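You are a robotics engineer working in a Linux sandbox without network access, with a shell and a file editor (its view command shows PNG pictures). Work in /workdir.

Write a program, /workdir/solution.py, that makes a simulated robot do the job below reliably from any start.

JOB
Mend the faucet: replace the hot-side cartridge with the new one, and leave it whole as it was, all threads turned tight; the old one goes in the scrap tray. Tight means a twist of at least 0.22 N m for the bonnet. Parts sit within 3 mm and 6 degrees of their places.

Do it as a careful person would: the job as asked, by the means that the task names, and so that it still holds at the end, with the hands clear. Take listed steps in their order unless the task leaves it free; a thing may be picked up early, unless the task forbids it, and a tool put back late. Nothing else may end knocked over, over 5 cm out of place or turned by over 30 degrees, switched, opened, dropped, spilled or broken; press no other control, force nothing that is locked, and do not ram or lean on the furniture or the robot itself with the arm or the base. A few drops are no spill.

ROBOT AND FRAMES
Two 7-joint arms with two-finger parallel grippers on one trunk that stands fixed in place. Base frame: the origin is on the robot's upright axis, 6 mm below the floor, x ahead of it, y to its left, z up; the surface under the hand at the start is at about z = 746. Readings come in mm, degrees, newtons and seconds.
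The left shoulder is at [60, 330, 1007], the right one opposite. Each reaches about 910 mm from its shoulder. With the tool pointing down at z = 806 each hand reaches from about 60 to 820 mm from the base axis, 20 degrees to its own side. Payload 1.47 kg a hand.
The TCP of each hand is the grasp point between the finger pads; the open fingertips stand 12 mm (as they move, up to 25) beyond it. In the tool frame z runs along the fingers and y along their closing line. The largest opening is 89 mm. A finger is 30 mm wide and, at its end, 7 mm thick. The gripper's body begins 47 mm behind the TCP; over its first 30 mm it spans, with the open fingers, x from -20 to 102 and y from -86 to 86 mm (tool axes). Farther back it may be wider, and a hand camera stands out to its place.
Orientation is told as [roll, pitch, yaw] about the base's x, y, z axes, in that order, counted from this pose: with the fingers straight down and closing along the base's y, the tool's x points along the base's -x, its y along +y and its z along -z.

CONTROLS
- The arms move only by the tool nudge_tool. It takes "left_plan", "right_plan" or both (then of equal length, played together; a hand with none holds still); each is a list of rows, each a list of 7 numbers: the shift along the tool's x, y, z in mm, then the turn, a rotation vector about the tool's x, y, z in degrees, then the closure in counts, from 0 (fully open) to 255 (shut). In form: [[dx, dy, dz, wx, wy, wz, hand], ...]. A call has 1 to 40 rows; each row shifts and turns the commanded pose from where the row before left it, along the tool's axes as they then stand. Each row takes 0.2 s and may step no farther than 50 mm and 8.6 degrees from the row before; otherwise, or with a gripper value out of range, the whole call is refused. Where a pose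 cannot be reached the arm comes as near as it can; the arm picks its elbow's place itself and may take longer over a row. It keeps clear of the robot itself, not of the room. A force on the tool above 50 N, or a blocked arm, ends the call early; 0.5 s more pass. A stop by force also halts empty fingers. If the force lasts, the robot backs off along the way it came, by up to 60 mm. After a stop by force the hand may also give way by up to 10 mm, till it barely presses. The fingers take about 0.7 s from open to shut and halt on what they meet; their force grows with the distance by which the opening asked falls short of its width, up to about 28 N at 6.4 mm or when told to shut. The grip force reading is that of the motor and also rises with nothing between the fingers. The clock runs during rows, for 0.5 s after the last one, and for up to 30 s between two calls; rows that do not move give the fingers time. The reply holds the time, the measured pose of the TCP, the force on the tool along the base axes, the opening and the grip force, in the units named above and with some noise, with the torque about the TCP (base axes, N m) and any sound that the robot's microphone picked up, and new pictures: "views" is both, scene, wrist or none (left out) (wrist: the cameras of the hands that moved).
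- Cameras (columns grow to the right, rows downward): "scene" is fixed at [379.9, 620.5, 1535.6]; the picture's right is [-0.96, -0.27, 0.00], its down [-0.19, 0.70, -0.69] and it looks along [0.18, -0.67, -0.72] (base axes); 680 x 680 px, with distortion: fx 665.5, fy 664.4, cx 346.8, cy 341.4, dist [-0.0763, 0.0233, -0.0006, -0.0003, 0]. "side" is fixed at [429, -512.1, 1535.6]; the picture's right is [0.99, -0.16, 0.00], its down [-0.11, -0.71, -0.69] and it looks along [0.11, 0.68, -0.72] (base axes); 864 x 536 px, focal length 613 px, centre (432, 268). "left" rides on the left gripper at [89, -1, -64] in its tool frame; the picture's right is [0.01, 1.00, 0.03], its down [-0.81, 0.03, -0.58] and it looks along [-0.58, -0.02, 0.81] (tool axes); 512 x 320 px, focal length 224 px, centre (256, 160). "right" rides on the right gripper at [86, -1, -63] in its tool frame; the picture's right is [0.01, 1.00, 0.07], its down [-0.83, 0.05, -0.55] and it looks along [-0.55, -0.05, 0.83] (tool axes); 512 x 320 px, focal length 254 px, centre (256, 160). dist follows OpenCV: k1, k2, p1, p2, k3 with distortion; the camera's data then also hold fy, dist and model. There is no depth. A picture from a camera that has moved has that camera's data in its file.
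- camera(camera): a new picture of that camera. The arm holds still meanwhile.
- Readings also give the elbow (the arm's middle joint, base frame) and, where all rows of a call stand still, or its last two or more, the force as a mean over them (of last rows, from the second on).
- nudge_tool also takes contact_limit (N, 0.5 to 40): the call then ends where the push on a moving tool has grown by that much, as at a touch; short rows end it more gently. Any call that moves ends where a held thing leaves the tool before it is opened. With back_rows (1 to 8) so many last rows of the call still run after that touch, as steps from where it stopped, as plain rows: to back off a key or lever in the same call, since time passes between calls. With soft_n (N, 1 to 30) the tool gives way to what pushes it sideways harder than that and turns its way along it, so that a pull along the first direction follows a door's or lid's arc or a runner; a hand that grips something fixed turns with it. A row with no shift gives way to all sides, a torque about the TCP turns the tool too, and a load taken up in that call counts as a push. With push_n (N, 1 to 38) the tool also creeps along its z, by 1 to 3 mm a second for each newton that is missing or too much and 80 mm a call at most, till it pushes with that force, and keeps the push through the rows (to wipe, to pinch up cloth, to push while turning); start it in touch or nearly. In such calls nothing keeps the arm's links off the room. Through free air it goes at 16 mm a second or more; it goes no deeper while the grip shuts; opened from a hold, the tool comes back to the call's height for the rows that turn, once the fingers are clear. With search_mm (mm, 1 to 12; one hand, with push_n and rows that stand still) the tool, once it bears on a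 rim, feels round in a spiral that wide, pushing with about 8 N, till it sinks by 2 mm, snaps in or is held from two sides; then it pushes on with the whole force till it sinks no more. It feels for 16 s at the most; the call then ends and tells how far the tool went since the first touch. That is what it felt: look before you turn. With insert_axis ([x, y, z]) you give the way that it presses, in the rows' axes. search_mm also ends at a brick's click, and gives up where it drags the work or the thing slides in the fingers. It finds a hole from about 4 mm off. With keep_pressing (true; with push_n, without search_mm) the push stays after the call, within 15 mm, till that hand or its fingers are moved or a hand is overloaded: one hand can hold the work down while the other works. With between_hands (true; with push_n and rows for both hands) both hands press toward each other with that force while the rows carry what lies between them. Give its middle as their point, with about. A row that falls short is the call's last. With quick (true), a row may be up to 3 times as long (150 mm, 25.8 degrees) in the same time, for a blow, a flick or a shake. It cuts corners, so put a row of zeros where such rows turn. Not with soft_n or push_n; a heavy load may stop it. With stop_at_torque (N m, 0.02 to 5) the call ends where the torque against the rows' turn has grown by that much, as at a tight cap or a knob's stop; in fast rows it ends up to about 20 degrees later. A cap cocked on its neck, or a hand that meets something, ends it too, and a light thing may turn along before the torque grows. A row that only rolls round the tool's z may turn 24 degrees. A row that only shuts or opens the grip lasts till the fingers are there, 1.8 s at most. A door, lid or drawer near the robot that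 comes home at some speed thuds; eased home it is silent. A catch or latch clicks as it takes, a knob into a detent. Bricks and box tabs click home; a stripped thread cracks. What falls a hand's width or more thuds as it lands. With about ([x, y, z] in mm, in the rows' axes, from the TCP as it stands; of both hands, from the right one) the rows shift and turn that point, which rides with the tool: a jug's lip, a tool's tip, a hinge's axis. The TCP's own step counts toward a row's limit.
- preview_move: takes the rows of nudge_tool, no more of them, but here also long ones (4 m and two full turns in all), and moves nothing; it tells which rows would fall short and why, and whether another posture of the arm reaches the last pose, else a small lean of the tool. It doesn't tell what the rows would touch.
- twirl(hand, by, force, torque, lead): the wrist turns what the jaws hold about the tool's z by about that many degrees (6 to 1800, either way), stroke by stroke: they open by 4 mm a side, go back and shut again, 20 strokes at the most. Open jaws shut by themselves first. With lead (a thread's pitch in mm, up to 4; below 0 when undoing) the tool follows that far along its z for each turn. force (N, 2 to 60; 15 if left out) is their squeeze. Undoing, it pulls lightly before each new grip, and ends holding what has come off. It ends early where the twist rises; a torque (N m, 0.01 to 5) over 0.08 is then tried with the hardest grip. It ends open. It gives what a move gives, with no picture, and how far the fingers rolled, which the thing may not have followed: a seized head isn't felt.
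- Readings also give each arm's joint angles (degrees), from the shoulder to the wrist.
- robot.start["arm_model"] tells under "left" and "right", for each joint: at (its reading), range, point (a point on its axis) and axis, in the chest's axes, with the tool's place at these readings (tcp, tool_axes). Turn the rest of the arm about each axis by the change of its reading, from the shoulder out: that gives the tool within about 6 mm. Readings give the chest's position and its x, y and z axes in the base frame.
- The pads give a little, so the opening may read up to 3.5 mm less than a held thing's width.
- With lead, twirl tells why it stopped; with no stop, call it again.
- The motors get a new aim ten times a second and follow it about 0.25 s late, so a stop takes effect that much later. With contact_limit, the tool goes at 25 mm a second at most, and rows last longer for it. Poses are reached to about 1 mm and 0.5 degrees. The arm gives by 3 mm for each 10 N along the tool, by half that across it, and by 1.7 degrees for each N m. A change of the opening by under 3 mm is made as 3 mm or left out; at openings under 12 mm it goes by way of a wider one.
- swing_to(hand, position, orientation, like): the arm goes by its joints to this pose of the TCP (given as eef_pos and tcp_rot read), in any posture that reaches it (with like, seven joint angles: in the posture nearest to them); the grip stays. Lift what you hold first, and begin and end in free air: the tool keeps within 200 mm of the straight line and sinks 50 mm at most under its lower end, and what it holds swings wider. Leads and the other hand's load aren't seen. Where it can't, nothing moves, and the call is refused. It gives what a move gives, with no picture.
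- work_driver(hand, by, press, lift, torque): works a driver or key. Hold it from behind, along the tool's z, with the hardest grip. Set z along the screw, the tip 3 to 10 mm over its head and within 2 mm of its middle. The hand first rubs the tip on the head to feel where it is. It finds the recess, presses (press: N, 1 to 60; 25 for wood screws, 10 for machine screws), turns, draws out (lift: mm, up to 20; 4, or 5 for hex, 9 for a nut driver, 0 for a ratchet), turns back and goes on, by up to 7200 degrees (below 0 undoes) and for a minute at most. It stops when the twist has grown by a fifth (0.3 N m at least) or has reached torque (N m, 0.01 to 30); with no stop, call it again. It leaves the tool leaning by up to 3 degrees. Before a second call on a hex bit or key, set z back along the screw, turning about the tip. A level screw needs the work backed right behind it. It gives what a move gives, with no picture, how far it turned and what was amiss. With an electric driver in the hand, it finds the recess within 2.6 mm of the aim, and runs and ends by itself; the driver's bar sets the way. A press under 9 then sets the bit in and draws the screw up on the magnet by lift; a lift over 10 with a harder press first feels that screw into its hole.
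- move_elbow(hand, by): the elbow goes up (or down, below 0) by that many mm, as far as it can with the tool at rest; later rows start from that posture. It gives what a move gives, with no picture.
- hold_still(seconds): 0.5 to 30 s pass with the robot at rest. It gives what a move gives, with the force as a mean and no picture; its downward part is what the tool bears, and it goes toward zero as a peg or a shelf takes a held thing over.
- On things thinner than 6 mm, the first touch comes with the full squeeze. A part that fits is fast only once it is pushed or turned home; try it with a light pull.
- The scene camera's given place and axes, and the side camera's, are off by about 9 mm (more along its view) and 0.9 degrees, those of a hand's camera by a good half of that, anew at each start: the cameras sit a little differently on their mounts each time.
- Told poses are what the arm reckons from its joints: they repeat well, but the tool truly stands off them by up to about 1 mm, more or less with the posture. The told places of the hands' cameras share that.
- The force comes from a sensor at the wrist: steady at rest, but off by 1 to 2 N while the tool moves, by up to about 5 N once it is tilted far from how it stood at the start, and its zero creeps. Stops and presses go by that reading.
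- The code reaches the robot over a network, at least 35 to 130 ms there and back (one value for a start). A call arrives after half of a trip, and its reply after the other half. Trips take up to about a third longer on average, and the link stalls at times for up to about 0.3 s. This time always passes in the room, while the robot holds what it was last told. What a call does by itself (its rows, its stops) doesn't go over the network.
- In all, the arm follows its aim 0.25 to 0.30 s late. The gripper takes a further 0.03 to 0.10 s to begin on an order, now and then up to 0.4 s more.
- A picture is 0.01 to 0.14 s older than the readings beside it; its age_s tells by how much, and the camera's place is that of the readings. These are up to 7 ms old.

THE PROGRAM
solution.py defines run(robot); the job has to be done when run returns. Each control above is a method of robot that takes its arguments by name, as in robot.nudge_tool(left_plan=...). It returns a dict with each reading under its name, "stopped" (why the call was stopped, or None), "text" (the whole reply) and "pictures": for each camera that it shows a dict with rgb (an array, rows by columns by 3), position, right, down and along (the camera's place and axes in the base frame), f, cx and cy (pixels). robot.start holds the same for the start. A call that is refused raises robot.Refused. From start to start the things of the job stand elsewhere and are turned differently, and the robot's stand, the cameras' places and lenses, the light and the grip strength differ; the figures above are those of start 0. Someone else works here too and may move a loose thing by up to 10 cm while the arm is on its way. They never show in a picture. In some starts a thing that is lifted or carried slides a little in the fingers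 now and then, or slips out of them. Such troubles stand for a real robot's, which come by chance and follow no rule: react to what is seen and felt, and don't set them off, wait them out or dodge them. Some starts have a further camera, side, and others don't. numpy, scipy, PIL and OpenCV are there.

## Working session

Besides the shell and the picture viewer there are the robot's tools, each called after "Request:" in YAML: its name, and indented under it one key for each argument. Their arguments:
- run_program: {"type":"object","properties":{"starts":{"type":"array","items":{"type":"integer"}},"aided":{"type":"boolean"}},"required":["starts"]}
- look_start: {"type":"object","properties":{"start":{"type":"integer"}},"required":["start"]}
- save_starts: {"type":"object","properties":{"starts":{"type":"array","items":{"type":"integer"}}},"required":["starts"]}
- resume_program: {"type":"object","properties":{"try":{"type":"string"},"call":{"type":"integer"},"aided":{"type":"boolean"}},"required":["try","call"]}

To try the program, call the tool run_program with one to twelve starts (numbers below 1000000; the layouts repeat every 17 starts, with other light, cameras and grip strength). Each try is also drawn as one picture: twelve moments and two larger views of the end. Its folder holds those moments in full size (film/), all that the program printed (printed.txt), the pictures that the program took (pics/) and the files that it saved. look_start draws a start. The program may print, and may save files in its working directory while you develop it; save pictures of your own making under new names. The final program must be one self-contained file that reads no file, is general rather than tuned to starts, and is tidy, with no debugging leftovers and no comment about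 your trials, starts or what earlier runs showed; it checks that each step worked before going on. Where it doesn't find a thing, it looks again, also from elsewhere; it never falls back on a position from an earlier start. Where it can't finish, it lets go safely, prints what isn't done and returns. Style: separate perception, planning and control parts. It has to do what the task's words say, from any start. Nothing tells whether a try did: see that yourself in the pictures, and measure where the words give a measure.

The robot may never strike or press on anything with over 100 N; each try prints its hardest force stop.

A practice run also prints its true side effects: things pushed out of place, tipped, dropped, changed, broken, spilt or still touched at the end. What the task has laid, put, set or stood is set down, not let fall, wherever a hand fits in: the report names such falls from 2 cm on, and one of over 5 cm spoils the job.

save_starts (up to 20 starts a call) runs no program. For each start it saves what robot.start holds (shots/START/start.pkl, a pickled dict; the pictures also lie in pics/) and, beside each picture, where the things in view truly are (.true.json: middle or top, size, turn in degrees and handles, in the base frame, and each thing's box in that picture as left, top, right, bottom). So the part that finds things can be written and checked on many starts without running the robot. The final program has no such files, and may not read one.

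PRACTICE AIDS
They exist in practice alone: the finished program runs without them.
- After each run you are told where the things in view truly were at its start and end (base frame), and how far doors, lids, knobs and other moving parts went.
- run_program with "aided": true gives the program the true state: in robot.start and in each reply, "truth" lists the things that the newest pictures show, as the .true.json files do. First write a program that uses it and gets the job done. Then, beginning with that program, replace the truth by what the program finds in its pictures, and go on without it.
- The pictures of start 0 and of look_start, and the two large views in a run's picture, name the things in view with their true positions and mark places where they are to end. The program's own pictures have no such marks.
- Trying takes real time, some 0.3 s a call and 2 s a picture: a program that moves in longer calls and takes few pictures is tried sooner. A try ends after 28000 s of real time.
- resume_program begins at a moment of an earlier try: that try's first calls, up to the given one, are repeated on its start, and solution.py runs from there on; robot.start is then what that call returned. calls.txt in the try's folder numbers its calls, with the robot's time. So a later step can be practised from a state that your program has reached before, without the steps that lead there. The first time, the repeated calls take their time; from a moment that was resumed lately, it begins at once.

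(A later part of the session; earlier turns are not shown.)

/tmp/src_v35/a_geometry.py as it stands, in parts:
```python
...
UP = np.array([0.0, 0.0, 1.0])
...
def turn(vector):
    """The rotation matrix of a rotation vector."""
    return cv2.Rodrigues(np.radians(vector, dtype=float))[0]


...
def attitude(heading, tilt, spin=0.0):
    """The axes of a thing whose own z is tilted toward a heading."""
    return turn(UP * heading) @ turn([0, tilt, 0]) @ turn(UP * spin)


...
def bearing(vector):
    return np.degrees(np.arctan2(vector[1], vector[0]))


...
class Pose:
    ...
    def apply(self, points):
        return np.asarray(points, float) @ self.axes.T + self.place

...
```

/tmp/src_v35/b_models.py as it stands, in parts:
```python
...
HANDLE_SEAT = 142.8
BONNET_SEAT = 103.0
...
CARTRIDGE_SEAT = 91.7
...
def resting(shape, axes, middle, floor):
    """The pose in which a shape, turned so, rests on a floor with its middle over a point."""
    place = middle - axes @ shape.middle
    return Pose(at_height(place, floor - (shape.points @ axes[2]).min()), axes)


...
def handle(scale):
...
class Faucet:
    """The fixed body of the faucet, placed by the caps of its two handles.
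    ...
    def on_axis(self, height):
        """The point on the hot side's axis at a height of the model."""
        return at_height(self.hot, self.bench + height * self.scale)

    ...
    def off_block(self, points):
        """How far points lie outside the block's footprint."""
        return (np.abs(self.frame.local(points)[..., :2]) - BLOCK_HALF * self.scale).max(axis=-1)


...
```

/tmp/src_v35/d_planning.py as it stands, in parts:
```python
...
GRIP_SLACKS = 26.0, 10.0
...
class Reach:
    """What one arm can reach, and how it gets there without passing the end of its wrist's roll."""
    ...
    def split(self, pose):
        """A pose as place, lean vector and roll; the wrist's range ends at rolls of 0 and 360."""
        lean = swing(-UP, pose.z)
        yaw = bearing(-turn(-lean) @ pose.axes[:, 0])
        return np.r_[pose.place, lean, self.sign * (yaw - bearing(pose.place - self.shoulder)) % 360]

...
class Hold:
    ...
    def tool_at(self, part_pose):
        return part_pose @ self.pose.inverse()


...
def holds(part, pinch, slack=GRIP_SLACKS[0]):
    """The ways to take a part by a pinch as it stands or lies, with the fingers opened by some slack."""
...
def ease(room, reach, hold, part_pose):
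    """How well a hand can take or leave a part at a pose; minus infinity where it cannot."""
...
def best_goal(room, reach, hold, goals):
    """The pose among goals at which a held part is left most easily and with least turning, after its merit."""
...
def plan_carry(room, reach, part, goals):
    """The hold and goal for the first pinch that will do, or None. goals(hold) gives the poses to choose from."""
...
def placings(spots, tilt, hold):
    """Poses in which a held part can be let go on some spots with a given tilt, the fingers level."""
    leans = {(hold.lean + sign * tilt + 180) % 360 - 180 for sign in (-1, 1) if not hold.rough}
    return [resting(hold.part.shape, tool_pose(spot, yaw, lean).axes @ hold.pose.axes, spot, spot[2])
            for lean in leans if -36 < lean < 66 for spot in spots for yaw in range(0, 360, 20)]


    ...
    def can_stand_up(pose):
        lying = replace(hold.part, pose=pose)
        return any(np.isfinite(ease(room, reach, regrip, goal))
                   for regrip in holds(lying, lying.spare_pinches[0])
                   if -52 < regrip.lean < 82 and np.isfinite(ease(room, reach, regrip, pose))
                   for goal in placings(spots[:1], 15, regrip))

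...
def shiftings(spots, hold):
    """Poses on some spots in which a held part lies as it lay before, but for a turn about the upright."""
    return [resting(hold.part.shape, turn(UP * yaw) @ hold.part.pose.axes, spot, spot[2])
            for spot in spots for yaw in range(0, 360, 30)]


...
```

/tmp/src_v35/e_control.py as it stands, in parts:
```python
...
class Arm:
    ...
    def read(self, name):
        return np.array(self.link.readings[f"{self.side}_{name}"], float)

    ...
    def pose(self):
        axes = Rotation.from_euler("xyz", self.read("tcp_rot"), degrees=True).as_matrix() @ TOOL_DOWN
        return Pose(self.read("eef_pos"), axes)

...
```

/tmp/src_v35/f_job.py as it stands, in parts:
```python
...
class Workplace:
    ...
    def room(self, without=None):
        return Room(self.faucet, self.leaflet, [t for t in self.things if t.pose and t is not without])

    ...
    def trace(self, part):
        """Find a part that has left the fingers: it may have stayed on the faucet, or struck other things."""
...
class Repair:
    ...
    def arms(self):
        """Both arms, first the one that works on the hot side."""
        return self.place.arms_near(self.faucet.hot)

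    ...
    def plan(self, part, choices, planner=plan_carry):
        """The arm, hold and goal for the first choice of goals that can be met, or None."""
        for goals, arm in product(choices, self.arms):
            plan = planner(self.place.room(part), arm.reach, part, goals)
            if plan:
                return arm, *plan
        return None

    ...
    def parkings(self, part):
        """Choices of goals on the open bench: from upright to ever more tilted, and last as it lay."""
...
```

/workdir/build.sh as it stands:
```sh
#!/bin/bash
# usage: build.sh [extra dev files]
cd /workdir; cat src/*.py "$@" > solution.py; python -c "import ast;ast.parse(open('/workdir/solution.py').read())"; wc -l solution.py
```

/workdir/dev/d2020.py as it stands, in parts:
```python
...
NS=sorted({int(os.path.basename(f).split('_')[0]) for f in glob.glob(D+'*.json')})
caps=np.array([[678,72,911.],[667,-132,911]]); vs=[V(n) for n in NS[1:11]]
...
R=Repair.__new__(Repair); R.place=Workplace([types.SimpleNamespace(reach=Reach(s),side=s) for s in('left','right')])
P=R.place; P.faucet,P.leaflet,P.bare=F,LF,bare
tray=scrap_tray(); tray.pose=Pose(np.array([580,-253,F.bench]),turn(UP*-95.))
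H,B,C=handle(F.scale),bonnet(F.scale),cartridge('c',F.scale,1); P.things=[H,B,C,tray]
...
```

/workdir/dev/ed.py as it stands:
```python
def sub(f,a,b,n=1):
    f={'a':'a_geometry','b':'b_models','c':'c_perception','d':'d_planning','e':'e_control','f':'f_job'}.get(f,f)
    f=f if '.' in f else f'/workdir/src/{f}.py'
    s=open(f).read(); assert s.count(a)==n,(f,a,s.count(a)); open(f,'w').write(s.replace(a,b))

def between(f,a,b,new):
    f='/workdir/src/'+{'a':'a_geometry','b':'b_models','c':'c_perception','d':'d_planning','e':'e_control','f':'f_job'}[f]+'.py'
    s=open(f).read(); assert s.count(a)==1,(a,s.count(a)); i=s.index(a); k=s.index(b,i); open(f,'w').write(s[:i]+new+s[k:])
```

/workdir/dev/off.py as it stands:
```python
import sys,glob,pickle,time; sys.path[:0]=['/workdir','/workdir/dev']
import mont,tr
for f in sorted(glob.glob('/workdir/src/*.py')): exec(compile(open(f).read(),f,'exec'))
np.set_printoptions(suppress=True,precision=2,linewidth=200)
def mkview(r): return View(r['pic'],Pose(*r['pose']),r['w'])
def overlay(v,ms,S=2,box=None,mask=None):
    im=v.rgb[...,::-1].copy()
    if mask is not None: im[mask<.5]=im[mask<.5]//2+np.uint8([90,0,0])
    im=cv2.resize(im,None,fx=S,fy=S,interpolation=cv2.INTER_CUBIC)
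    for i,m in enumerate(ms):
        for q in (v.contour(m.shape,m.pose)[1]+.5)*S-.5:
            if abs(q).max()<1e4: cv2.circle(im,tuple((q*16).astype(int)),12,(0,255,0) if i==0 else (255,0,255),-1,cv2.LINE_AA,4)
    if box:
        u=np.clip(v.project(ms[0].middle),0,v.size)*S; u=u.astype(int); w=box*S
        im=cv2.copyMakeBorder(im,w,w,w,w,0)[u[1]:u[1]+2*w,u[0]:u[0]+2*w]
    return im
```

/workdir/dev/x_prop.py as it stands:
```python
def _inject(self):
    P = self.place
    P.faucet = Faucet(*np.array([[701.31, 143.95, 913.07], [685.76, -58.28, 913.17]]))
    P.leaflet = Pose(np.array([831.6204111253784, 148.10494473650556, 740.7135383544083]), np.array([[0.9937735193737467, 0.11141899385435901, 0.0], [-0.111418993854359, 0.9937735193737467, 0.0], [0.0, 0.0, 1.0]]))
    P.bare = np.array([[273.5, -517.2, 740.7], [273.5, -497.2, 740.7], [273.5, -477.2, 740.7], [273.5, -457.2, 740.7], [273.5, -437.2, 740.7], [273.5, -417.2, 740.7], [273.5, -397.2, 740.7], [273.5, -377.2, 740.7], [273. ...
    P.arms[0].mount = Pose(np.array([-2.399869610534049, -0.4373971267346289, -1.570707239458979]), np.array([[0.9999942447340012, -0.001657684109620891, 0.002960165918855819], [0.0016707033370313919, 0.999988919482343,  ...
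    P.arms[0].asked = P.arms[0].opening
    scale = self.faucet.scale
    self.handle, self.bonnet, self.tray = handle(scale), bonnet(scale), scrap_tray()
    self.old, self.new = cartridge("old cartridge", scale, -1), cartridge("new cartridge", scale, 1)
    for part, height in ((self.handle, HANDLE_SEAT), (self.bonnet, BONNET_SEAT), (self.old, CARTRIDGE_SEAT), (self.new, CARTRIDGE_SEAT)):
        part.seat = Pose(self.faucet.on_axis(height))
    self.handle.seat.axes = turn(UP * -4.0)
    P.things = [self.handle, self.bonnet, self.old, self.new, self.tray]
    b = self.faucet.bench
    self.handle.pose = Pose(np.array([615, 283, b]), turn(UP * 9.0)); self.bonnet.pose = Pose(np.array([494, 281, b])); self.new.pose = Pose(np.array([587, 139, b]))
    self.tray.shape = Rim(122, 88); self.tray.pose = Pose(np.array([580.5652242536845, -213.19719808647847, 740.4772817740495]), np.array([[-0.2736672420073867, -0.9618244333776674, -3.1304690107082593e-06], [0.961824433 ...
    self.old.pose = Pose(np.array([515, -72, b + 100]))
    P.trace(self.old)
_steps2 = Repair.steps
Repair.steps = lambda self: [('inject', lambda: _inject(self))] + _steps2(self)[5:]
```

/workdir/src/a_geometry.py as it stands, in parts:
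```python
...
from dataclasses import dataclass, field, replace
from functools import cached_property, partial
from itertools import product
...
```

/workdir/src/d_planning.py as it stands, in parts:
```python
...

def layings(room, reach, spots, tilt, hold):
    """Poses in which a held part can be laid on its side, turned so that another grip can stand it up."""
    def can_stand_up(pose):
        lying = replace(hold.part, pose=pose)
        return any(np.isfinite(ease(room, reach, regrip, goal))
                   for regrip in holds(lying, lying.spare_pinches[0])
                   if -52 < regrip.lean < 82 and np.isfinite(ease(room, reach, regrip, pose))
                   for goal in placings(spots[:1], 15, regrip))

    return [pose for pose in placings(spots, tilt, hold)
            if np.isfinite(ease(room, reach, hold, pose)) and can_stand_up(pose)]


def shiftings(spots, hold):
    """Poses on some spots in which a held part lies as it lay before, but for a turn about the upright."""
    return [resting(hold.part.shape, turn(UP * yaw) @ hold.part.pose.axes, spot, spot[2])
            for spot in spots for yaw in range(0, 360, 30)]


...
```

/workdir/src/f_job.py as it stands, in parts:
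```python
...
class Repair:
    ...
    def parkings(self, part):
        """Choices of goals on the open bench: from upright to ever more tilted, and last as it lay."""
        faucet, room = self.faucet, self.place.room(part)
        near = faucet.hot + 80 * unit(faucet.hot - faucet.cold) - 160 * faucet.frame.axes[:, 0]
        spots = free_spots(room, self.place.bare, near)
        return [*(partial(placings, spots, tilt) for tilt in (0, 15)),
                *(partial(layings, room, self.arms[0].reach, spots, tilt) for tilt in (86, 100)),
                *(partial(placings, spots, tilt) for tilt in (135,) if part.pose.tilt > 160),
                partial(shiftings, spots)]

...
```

View /workdir/my/m2.png

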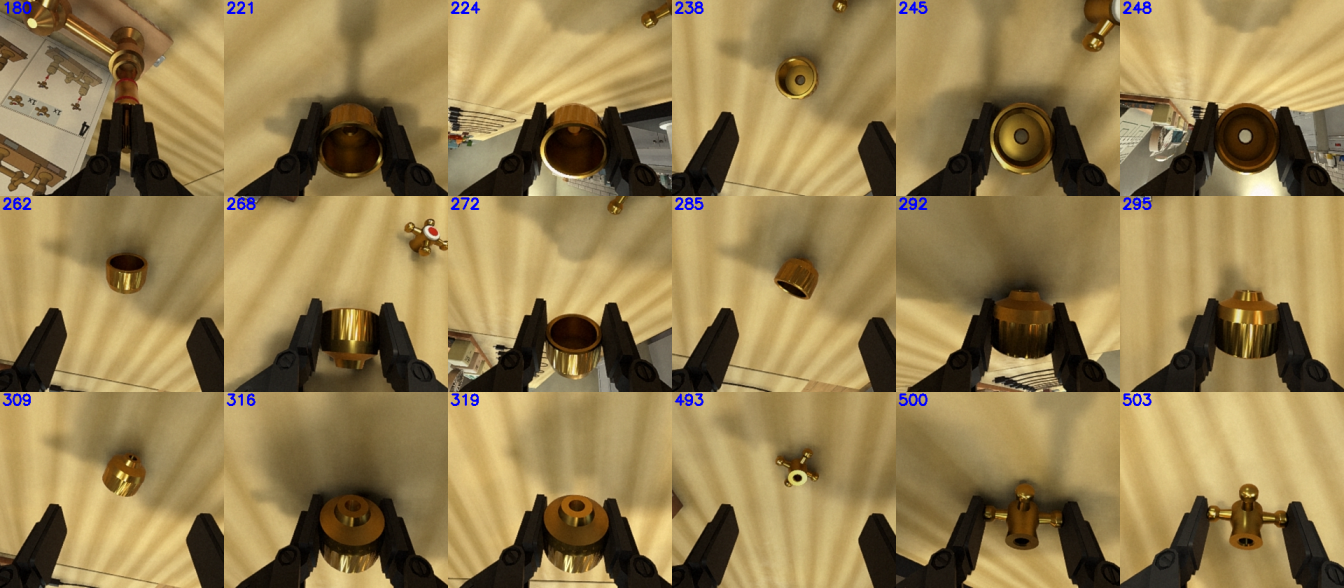

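```bash
cd /workdir && sed -n 1,107p src/d_planning.py; cat > /tmp/t.py <<'EOF'
exec(open('/workdir/dev/d2020.py').read())
rc=Reach('left')
for yaw in(0,30,60):
  H.pose=resting(H.shape,attitude(yaw,180),np.array([478,141,0.]),F.bench); room=P.room(H)
  for pi,p in enumerate(H.spare_pinches):
    for sl in GRIP_SLACKS:
        hs=list(holds(H,p,sl)); L=lambda h:int(round(rc.split(h.tool_at(H.pose))[4]*0+np.degrees(np.arctan2(h.tool_at(H.pose).axes[2,0],-h.tool_at(H.pose).axes[2,2]))))
        print(yaw,pi,sl,sorted({L(h) for h in hs}),'ok',sorted({L(h) for h in hs if np.isfinite(ease(room,rc,h,H.pose))}))
EOF
python /tmp/t.py
```

```text
# ======================================================================================
# Planning
# ======================================================================================

CAMERA_PLACE = np.array([88.0, 0.0, -64.0])
FULL_OPENING = 88.8
GRIP_SLACKS = 26.0, 10.0
LEAST_GAP = 3.0


class Reach:
    """What one arm can reach, and how it gets there without passing the end of its wrist's roll."""

    def __init__(self, side):
        self.sign = 1 if side == "left" else -1
        self.shoulder = np.array([60.0, 330.0 * self.sign, 1007.0])

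    def split(self, pose):
        """A pose as place, lean vector and roll; the wrist's range ends at rolls of 0 and 360."""
        lean = swing(-UP, pose.z)
        yaw = bearing(-turn(-lean) @ pose.axes[:, 0])
        return np.r_[pose.place, lean, self.sign * (yaw - bearing(pose.place - self.shoulder)) % 360]

    def join(self, parts):
        yaw = bearing(parts[:3] - self.shoulder) + self.sign * parts[6]
        return Pose(parts[:3], turn(parts[3:6]) @ turn(UP * yaw) @ TOOL_DOWN)

    def stretch(self, pose):
        """The distance from the shoulder to the wrist."""
        x, y, z = pose.local(self.shoulder)
        return np.hypot(np.hypot(x, y) - 76, z + 247)

    def spare(self, pose):
        """How far a pose is from the limits of the arm's stretch and roll, and from the other, resting arm."""
        stretch = self.stretch(pose)
        from_other = apart(pose.apply([(0, 0, 0), (0, 0, -247)]), np.array([190, -400 * self.sign, 0])).min()
        return min(645 - stretch, stretch - 220, 160 - abs(self.split(pose)[6] - 180), from_other - 300)

    def raised(self, parts, z):
        """A split pose lifted to at least a height, and drawn in as far as the arm's length asks."""
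        parts = np.r_[parts[:2], max(z, parts[2]), parts[3:]]
        parts[:3] -= 1.2 * max(self.stretch(self.join(parts)) - 645, 0) * level(bearing(parts[:3] - self.shoulder))
        return parts


# ---- Ways through free air ------------------------------------------------------------

def stops(way, stride, angle):
    """Split poses along a way, no farther apart than a stride and an angle."""
    for start, end in zip(way, way[1:]):
        change = end - start
        count = int(np.ceil(np.hypot(np.linalg.norm(change[:3]) / stride, np.linalg.norm(change[3:]) / angle)))
        yield from np.linspace(start, end, count + 1)[1:]


def crossing(reach, first, last, detour, z):
    """Split poses from first to last by way of some points, at the height z but for ramps to higher ends."""
    way = np.linspace(first, last, len(detour) + 2)
    way[1:-1, :2] = detour[:, :2]
    for stop in [first, *stops(way, 33, 360)]:
        ramp = max(end[2] - 1.2 * max(apart(stop, end) - 65, 0) for end in (first, last))
        yield reach.raised(np.r_[stop[:2], ramp, stop[3:]], z)


def hazard(faucet, way, hold):
    """How bad a way is for a part that falls: worse the higher it is, and the nearer to the faucet."""
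    places = np.array([way[0], *stops(way, 12, 2.5)])[:, :3]
    nearness = np.exp(-apart(places[:, None], faucet.balls[::3, :3]).min(axis=1) / 80)
    return (places[:, 2] - faucet.bench - hold.pose.place[2]) @ (0.15 + nearness)


def route(room, reach, start, goal, opening, hold):
    """A clear way between two split poses: up, across and down.

    From under the spout or the like, it first steps aside. A part is carried low and round the faucet.
    """
    def gap(stop):
        return room.clearance(reach.join(stop), opening, hold)

    def needed(stop):
        """Near its ends a way may be as narrow as they are."""
        return min(25, *(min(0.7 * width, width - 1) + 0.2 * apart(stop, end) for end, width in ends))

    def is_clear(way):
        return all(gap(stop) >= needed(stop) for stop in stops(way, 12, 8))

    def foot_of_climb(end):
        steps = [(0, 0)] + list(product((25, 50, 90), range(0, 360, 45)))
        for foot in (end + np.r_[length * level(heading), 0, 0, 0, 0] for length, heading in steps):
            if reach.stretch(reach.join(foot)) <= max(645, reach.stretch(reach.join(end))):
                if is_clear([end, foot, reach.raised(foot, faucet.bench + 260)]):
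                    return foot
        return end

    faucet = room.faucet
    ends = [(end, gap(end)) for end in (start, goal)]
    first, last = foot_of_climb(start), foot_of_climb(goal)
    lowest = max(min(start[2], goal[2]), faucet.bench + (0 if hold else 160))
    ways = [[start, first, *crossing(reach, first, last, detour, lowest + rise), last, goal]
            for detour in faucet.detours(first, last)[:None if hold else 1] for rise in range(0, 325, 25)]
    for way in sorted(ways, key=lambda way: hazard(faucet, way, hold)) if hold else ways:
        if is_clear(way):
            return way
    raise Trouble("there is no clear way for the hand")


# ---- Where to look from ---------------------------------------------------------------
0 0 26.0 [-32, -24, -16, -8, 0, 8, 16, 24, 32, 45, 60] ok [-32, -24, -16, -8, 0, 8, 16, 24, 32, 45, 60]
0 0 10.0 [-32, -24, -16, -8, 0, 8, 16, 24, 32, 45, 60] ok [-32, -24, -16, -8, 0, 8, 16, 24, 32, 45, 60]
0 1 26.0 [-32, -24, -8, 0, 8, 24, 32, 45, 60] ok [-32, -24, -8, 0, 8, 24, 32, 45, 60]
0 1 10.0 [-32, -24, -8, 0, 8, 24, 32, 45, 60] ok [-32, -24, -8, 0, 8, 24, 32, 45, 60]
30 0 26.0 [-32, -24, -16, -8, 0, 8, 16, 24, 32, 45, 60] ok [-32, -24, -16, -8, 0, 8, 16, 24, 32, 45, 60]
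30 0 10.0 [-32, -24, -16, -8, 0, 8, 16, 24, 32, 45, 60] ok [-32, -24, -16, -8, 0, 8, 16, 24, 32, 45, 60]
30 1 26.0 [-32, -24, -8, 0, 8, 24, 32, 45, 60] ok [-32, -24, -8, 0, 8, 24, 32, 45, 60]
30 1 10.0 [-32, -24, -8, 0, 8, 24, 32, 45, 60] ok [-32, -24, -8, 0, 8, 24, 32, 45, 60]
60 0 26.0 [-32, -24, -16, -8, 0, 8, 16, 24, 32, 45, 60] ok [-32, -24, -16, -8, 0, 8, 16, 24, 32, 45, 60]
60 0 10.0 [-32, -24, -16, -8, 0, 8, 16, 24, 32, 45, 60] ok [-32, -24, -16, -8, 0, 8, 16, 24, 32, 45, 60]
60 1 26.0 [-32, -24, -8, 0, 8, 24, 32, 45, 60] ok [-32, -24, -8, 0, 8, 24, 32, 45, 60]
60 1 10.0 [-32, -24, -8, 0, 8, 24, 32, 45, 60] ok [-32, -24, -8, 0, 8, 24, 32, 45, 60]
```

```bash
cd /workdir; cat > /tmp/t.py <<'EOF'
exec(open('/workdir/dev/d2020.py').read())
rc=Reach('left')
LE=lambda t:int(round(np.degrees(np.arctan2(t.axes[2,0],-t.axes[2,2]))))
for part,t0 in((H,180),(H,179),(B,180),(B,137)):
  H.pose=B.pose=None
  part.pose=resting(part.shape,attitude(30,t0),np.array([478,141,0.]),F.bench); room=P.room(part)
  spots=R.parkings(part)[0].args[0]
  for tilt in(70,86,90,95,100,110,120):
    out=[]
    for g in(partial(placings,spots,tilt),partial(layings,room,rc,spots,tilt)):
        p=plan_carry(room,rc,part,g); out.append(p and (LE(p[0].tool_at(part.pose)),LE(p[0].tool_at(p[1])),round(p[0].width)))
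    print(part.name,t0,tilt,out)
EOF
python /tmp/t.py; grep -h "T .*hot c" runs/0[345]*/log.txt | grep -o "('hot c[^)]*)" | awk -F, '{print $NF}' | tr -d ' )' | sort -n | uniq -c | awk '{printf "%s:%s ",$2,$1}'
```

```text
Still running in the background as job /tmp/bash_jobs.1000/4557cf91b043 (pid 13487).
```

```bash
kill -- -$(cat /tmp/bash_jobs.1000/4557cf91b043/pid); cd /workdir; sed -i 's/for g in(partial(placings,spots,tilt),partial(layings,room,rc,spots,tilt)):/for g in(partial(placings,spots,tilt),):/' /tmp/t.py; time timeout 400 python -u /tmp/t.py; grep -h "T .*hot c" runs/0[345]*/log.txt | grep -o "('hot c[^)]*)" | awk -F, '{print $NF}' | tr -d ' )' | sort -n | uniq -c | awk '{printf "%s:%s ",$2,$1}'
```

```text
handle 180 70 [None]
handle 180 86 [(60, -34, 57)]
handle 180 90 [(60, -30, 57)]
handle 180 95 [(-24, 61, 57)]
handle 180 100 [(-16, 64, 57)]
handle 180 110 [(-8, 62, 57)]
handle 180 120 [(-8, 52, 57)]
handle 179 70 [None]
handle 179 86 [(-32, 61, 57)]
handle 179 90 [(-24, 65, 57)]
handle 179 95 [(-24, 60, 57)]
handle 179 100 [(-16, 63, 57)]
handle 179 110 [(-8, 61, 57)]
handle 179 120 [(0, 59, 57)]
bonnet 180 70 [None]
bonnet 180 86 [None]
bonnet 180 90 [None]
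bonnet 180 95 [None]
bonnet 180 100 [None]
bonnet 180 110 [(-8, 62, 42)]
bonnet 180 120 [(45, -15, 42)]
bonnet 137 70 [(-8, 59, 42)]
bonnet 137 86 [(-8, 44, 42)]
bonnet 137 90 [(-8, 40, 42)]
bonnet 137 95 [(-8, 35, 42)]
bonnet 137 100 [(-8, 30, 42)]
bonnet 137 110 [(-8, 20, 42)]
bonnet 137 120 [(-8, 9, 42)]
0:589 1:173 2:21 3:31 4:2 5:2 6:10 10:3 11:1 15:3 40:3 41:4 52:4 86:8 91:1 147:1 180:6 
real	0m46.204s
user	0m45.563s
sys	0m0.694s
```

```bash
cd /workdir; for f in $(grep -l "'hot c', [^)]*, 86)" runs/0[345]*/log.txt); do echo $f $(grep -o "('hot c[^)]*)" $f | awk -F, '{print $NF}' | tr -d ' )' | uniq | tr '\n' ' '); done; cat > /tmp/t.py <<'EOF'
exec(open('/workdir/dev/d2020.py').read())
rc=Reach('left')
for part in(B,C):
  C.pose=B.pose=None
  part.pose=resting(part.shape,attitude(30,90),np.array([478,141,0.]),F.bench); room=P.room(part)
  spots=R.parkings(part)[0].args[0]
  for spot in spots+[np.array([x,y,F.bench]) for x,y in((450,200),(600,450),(450,0))]:
    s=''; t0=time.time()
    for h in range(0,360,10):
        lying=replace(part,pose=resting(part.shape,attitude(h,90),spot,F.bench))
        ok=any(np.isfinite(ease(room, rc, regrip, goal)) for regrip in holds(lying, lying.spare_pinches[0]) if -52 < regrip.lean < 82 and np.isfinite(ease(room, rc, regrip, lying.pose)) for goal in placings(spots[:1], 15, regrip))
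        s+='#' if ok else '.'
    print(part.name,spot[:2].round(),s,'out %.0f'%bearing(spot-rc.shoulder),'%.1fs'%(time.time()-t0))
EOF
timeout 500 python -u /tmp/t.py
```

```text
runs/034_start16/log.txt 0 147 180 86 52 0
runs/042_start1014/log.txt 0 1 0 1 41 40 180 86 0
bonnet [532. 170.] ...############...########.......... out -19 2.1s
bonnet [472. 130.] .############......#########........ out -26 1.9s
bonnet [472. 210.] ..############......########........ out -16 2.1s
bonnet [532.  90.] ...####################............. out -27 1.4s
bonnet [450. 200.] .############.......########........ out -18 1.9s
bonnet [600. 450.] ........########################.... out 13 2.0s
bonnet [450.   0.] .....#################.............. out -40 1.4s
c [532. 170.] #################################### out -19 0.3s
c [472. 130.] #################################### out -26 0.2s
c [472. 210.] ###############....################# out -16 0.2s
c [532.  90.] .########################.......##.. out -27 0.3s
c [450. 200.] ###############....################# out -18 0.2s
c [600. 450.] #################################### out 13 0.2s
c [450.   0.] .#..#########################....... out -40 0.2s
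```

```bash
cd /workdir && cat > /tmp/e.py <<'EOF'
exec(open('dev/ed.py').read())
between('d','def layings(','def shiftings(','''def can_stand_up(room, reach, part, spot, heading):
    """Whether a hand can stand up a part that lies on a spot with its top toward a heading."""
    spot = np.array(spot)
    lying = replace(part, pose=resting(part.shape, attitude(heading, 90), spot, spot[2]))
    return any(np.isfinite(ease(room, reach, hold, goal)) for hold in holds(lying, lying.spare_pinches[0])
               if -52 < hold.lean < 82 and np.isfinite(ease(room, reach, hold, lying.pose))
               for goal in placings([spot], 15, hold))


def layings(is_handy, spots, tilt, hold):
    """Poses in which a held part is laid on its side so that it is handy, even after rolling a little."""
    return [pose for spot in spots for pose in placings([spot], tilt, hold)
            if all(is_handy(tuple(spot), round(bearing(pose.z) + off) % 360) for off in (0, -20, 20))]


''')
sub('a','from functools import cached_property, partial','from functools import cache, cached_property, partial')
sub('f','''        return [*(partial(placings, spots, tilt) for tilt in (0, 15)),
                *(partial(layings, room, self.arms[0].reach, spots, tilt) for tilt in (86, 100)),
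                *(partial(placings, spots, tilt) for tilt in (135,) if part.pose.tilt > 160),
''','''        is_handy = cache(partial(can_stand_up, room, self.arms[0].reach, part))
        return [*(partial(placings, spots, tilt) for tilt in (0, 15)),
                partial(layings, is_handy, spots, 86),
                *(partial(placings, spots, tilt) for tilt in (86, 92, 100, 135) if part.pose.tilt > tilt + 25),
''')
EOF
python /tmp/e.py; cat > dev/t_right.py <<'EOF'
exec(open('/workdir/dev/d2020.py').read())
rng=np.random.default_rng(int(sys.argv[1]))
for p,h in((H,HANDLE_SEAT),(B,BONNET_SEAT),(C,CARTRIDGE_SEAT)): p.seat=Pose(F.on_axis(h))
def settle(part,g):
    t=g.tilt; spin=0
    if t<20: t=0
    elif part is H: t,spin=(180,0) if t>96 else [(39,0),(51,45),(42,22)][rng.integers(3)]
    elif part is B: t=90 if t<96 else 137 if t<170 else 180
    else: t=90
    return resting(part.shape,attitude(bearing(g.z)+rng.normal()*6,t,spin),g.apply(part.shape.middle)+rng.normal(size=3)*8,F.bench)
for it in range(int(sys.argv[2])):
  for part,t in((H,180),(B,180),(B,137),(B,90),(C,90)):
    H.pose=B.pose=C.pose=None
    while True:
        q=np.array([rng.uniform(420,640),rng.uniform(0,350),0])
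        if F.off_block(q)>35: break
    part.pose=resting(part.shape,attitude(rng.uniform(0,360),t),q,F.bench); seq=[t]; t0=time.time()
    for k in range(7):
        if R.plan(part,[seatings]): seq.append('seat'); break
        ch=R.parkings(part); plan=R.plan(part,ch) or R.plan(part,ch[-1:],plan_rough_carry)
        if not plan: seq.append('STUCK'); break
        arm,hold,_=plan
        g=next(g for goals in ch if (g:=best_goal(P.room(part),arm.reach,hold,goals(hold))[1]))
        part.pose=settle(part,g); seq.append(f'{arm.side[0]}{g.tilt:.0f}>{part.pose.tilt:.0f}')
    print(part.name,q[:2].round(),*seq,'%.0fs'%(time.time()-t0))
EOF
(timeout 550 python -u dev/t_right.py 1 4 > /tmp/r1 2>&1 &) ; timeout 550 python -u dev/t_right.py 2 4; sleep 15; cat /tmp/r1
```

```text
handle [478. 104.] 180 l86>51 l15>0 seat 10s
bonnet [515. 234.] 180 l135>137 l86>90 l15>0 seat 37s
bonnet [573.  38.] 137 l86>90 l15>0 seat 8s
bonnet [616. 215.] 90 l86>90 l15>0 seat 9s
c [520. 314.] 90 l0>0 seat 2s
handle [510.  69.] 180 l86>39 l0>0 seat 7s
bonnet [531. 328.] 180 l135>137 l86>90 l15>0 seat 34s
bonnet [485.   3.] 137 l86>90 l15>0 seat 7s
bonnet [421.  52.] 90 l15>0 seat 3s
c [620. 337.] 90 l15>0 seat 2s
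handle [461. 160.] 180 l86>42 l0>0 seat 8s
bonnet [505. 156.] 180 l135>137 l86>90 l15>0 seat 37s
bonnet [443.   1.] 137 l86>90 l15>0 seat 8s
bonnet [474. 224.] 90 l15>0 seat 2s
c [558. 242.] 90 l15>0 seat 2s
handle [631. 249.] 180 l86>42 l0>0 seat 6s
bonnet [534. 237.] 180 l135>137 l86>90 l15>0 seat 37s
bonnet [479. 250.] 137 l86>90 l15>0 seat 9s
bonnet [523. 124.] 90 l15>0 seat 3s
c [482. 341.] 90 l0>0 seat 2s
handle [533. 333.] 180 l86>42 l0>0 seat 7s
bonnet [493. 276.] 180 l135>137 l86>90 l15>0 seat 37s
bonnet [481.  56.] 137 l86>90 l15>0 seat 9s
bonnet [521.  22.] 90 l86>90 l15>0 seat 8s
c [600. 239.] 90 l15>0 seat 2s
handle [608. 301.] 180 l86>42 l0>0 seat 7s
bonnet [561. 282.] 180 l135>137 l86>90 l15>0 seat 35s
bonnet [589.  74.] 137 l92>90 l86>90 l15>0 seat 10s
bonnet [559. 133.] 90 l86>90 l15>0 seat 9s
c [477.  26.] 90 l0>0 seat 2s
handle [513. 233.] 180 l86>39 l0>0 seat 8s
bonnet [489. 110.] 180 l135>137 l86>90 l15>0 seat 38s
bonnet [531. 275.] 137 l86>90 l15>0 seat 8s
bonnet [506.  81.] 90 l86>90 l15>0 seat 8s
c [464. 346.] 90 l0>0 seat 2s
handle [531.   6.] 180 l86>51 l15>0 seat 6s
bonnet [607. 212.] 180 l135>137 l86>90 l15>0 seat 34s
bonnet [553. 301.] 137 l86>90 l15>0 seat 9s
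```

```bash
cd /workdir && cat > /tmp/t.py <<'EOF'
exec(open('/workdir/dev/d2020.py').read())
cams=[int(l.split()[0]) for l in open('runs/061_start2020/calls.txt') if 'camera' in l]
print({n:c for n,c in zip(NS[1:],cams) if n in(180,221,238,493,500)})
s=open('dev/x_prop.py').read()
import re
s=re.sub(r'P.faucet = .*',f'P.faucet = Faucet(*np.array({caps.round(2).tolist()}))',s)
s=re.sub(r'P.leaflet = .*',f'P.leaflet = Pose(np.array({LF.place.tolist()}), np.array({LF.axes.tolist()}))',s)
s=re.sub(r'P.bare = .*',f'P.bare = np.array({bare.round(1).tolist()})',s)
s=re.sub(r'P.arms\[0\].mount = .*',f'P.arms[0].mount = Pose(np.array({m.place.tolist()}), np.array({m.axes.tolist()}))',s)
i=s.index('    self.handle.pose = Pose'); k=s.index('_steps2 = ')
s=s[:i]+'''    for p in (self.bonnet, self.new): p.pose = p.seat; p.mounted = True
    self.tray.pose = Pose(np.array([580, -253, b]), turn(UP * -95.)); self.old.pose = Pose(np.array([580, -255, b + 4]))
    self.handle.pose = Pose(np.array([445, 75, b]))
    P.trace(self.handle)
'''+s[k:].replace('[5:]','[8:]')
open('dev/x_flip.py','w').write(s.replace('UP * -4.0','UP * -3.0'))
EOF
python /tmp/t.py; ./build.sh dev/harness.py dev/x_flip.py
```

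```text
{180: 151, 221: 189, 238: 205, 493: 446, 500: 452}
2028 solution.py
```

Request:
resume_program:
  try: "061_start2020"
  call: 446
  aided: true

```text
start 2020: the program ran to its end; ended at 1723 s after 93 calls; force stops 0; side effects: none; picture: runs/062_start2020/film.png
truly, at the start (base frame, mm): new cartridge middle [719.0, 166.0, 771.0], turned 98.0 degrees; bonnet middle [678.0, 72.0, 861.0], turned -93.0 degrees; hot cross handle middle [678.0, 72.0, 897.0], turned -93.0 degrees; bonnet middle [667.0, -132.0, 861.0], turned -93.0 degrees; cold cross handle middle [667.0, -132.0, 897.0], turned -93.0 degrees; scrap dish top [580.0, -253.0, 741.0], turned -95.0 degrees; scrap tray middle [580.0, -253.0, 748.0], turned -95.0 degrees
truly, at the end (base frame, mm): bonnet middle [678.0, 72.0, 861.0], turned 30.0 degrees; hot cross handle middle [678.0, 72.0, 897.0], turned 178.0 degrees; bonnet middle [667.0, -132.0, 861.0], turned -93.0 degrees; cold cross handle middle [667.0, -132.0, 897.0], turned -93.0 degrees; hot-side cartridge middle [580.0, -255.0, 775.0], turned 109.0 degrees; scrap dish top [580.0, -253.0, 741.0], turned -95.0 degrees
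The faucet is mended. | END real 268 s cpu 112
```

```bash
cd /workdir; grep -o "('hot c[^)]*)" runs/062_start2020/log.txt | awk -F, '{print $NF}' | tr -d ' )' | uniq | tr '\n' ' '; echo; grep -o "('new c[^)]*)" runs/062_start2020/log.txt | uniq; grep -c "grip>set_opening" runs/062_start2020/log.txt; grep "heard" runs/062_start2020/log.txt | cut -c1-160; ./build.sh && awk 'length>120' solution.py | wc -l; grep -c "harness\|_inject" solution.py; python -c "import solution"; rm -rf /tmp/src_v36; cp -r src /tmp/src_v36; md5sum solution.py; python - <<'EOF'
import ast,re,collections
s=open('/workdir/solution.py').read(); t=ast.parse(s)
words=collections.Counter(re.findall(r'[A-Za-z_]\w*',s))
names=set()
for n in ast.walk(t):
    if isinstance(n,(ast.FunctionDef,ast.ClassDef)): names.add(n.name)
    if isinstance(n,(ast.Import,ast.ImportFrom)): names|={(a.asname or a.name) for a in n.names}
    if isinstance(n,ast.Name) and isinstance(n.ctx,ast.Store): names.add(n.id)
    if isinstance(n,ast.arg): names.add(n.arg)
print([n for n in names if words[n]<2])
EOF
```

```text
180 85 52 14 18 0 1 0 
('new c', [677, 71, 865], 98, 0)
3
#74 t1694 feel_top>push>shift_aim left_p=3 [677.3  72.2 936.5] [  0.6   0.5 177.2] F [-1.4  0.9 17.5] Mz -0.02 w 0.0 j7,22 heard: snap
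1926 solution.py
0
0
e94bb7b837e2c0b192abe86b28f6370b  solution.py
['__matmul__']
```

```bash
cd /workdir && md5sum solution.py && wc -l solution.py && ls && cat build.sh
```

```text
e94bb7b837e2c0b192abe86b28f6370b  solution.py
1926 solution.py
build.sh
dev
lg.sh
mont.py
my
pics
runs
shots
solution.py
src
start0
tr.py
#!/bin/bash
# usage: build.sh [extra dev files]
cd /workdir; cat src/*.py "$@" > solution.py; python -c "import ast;ast.parse(open('/workdir/solution.py').read())"; wc -l solution.py
```

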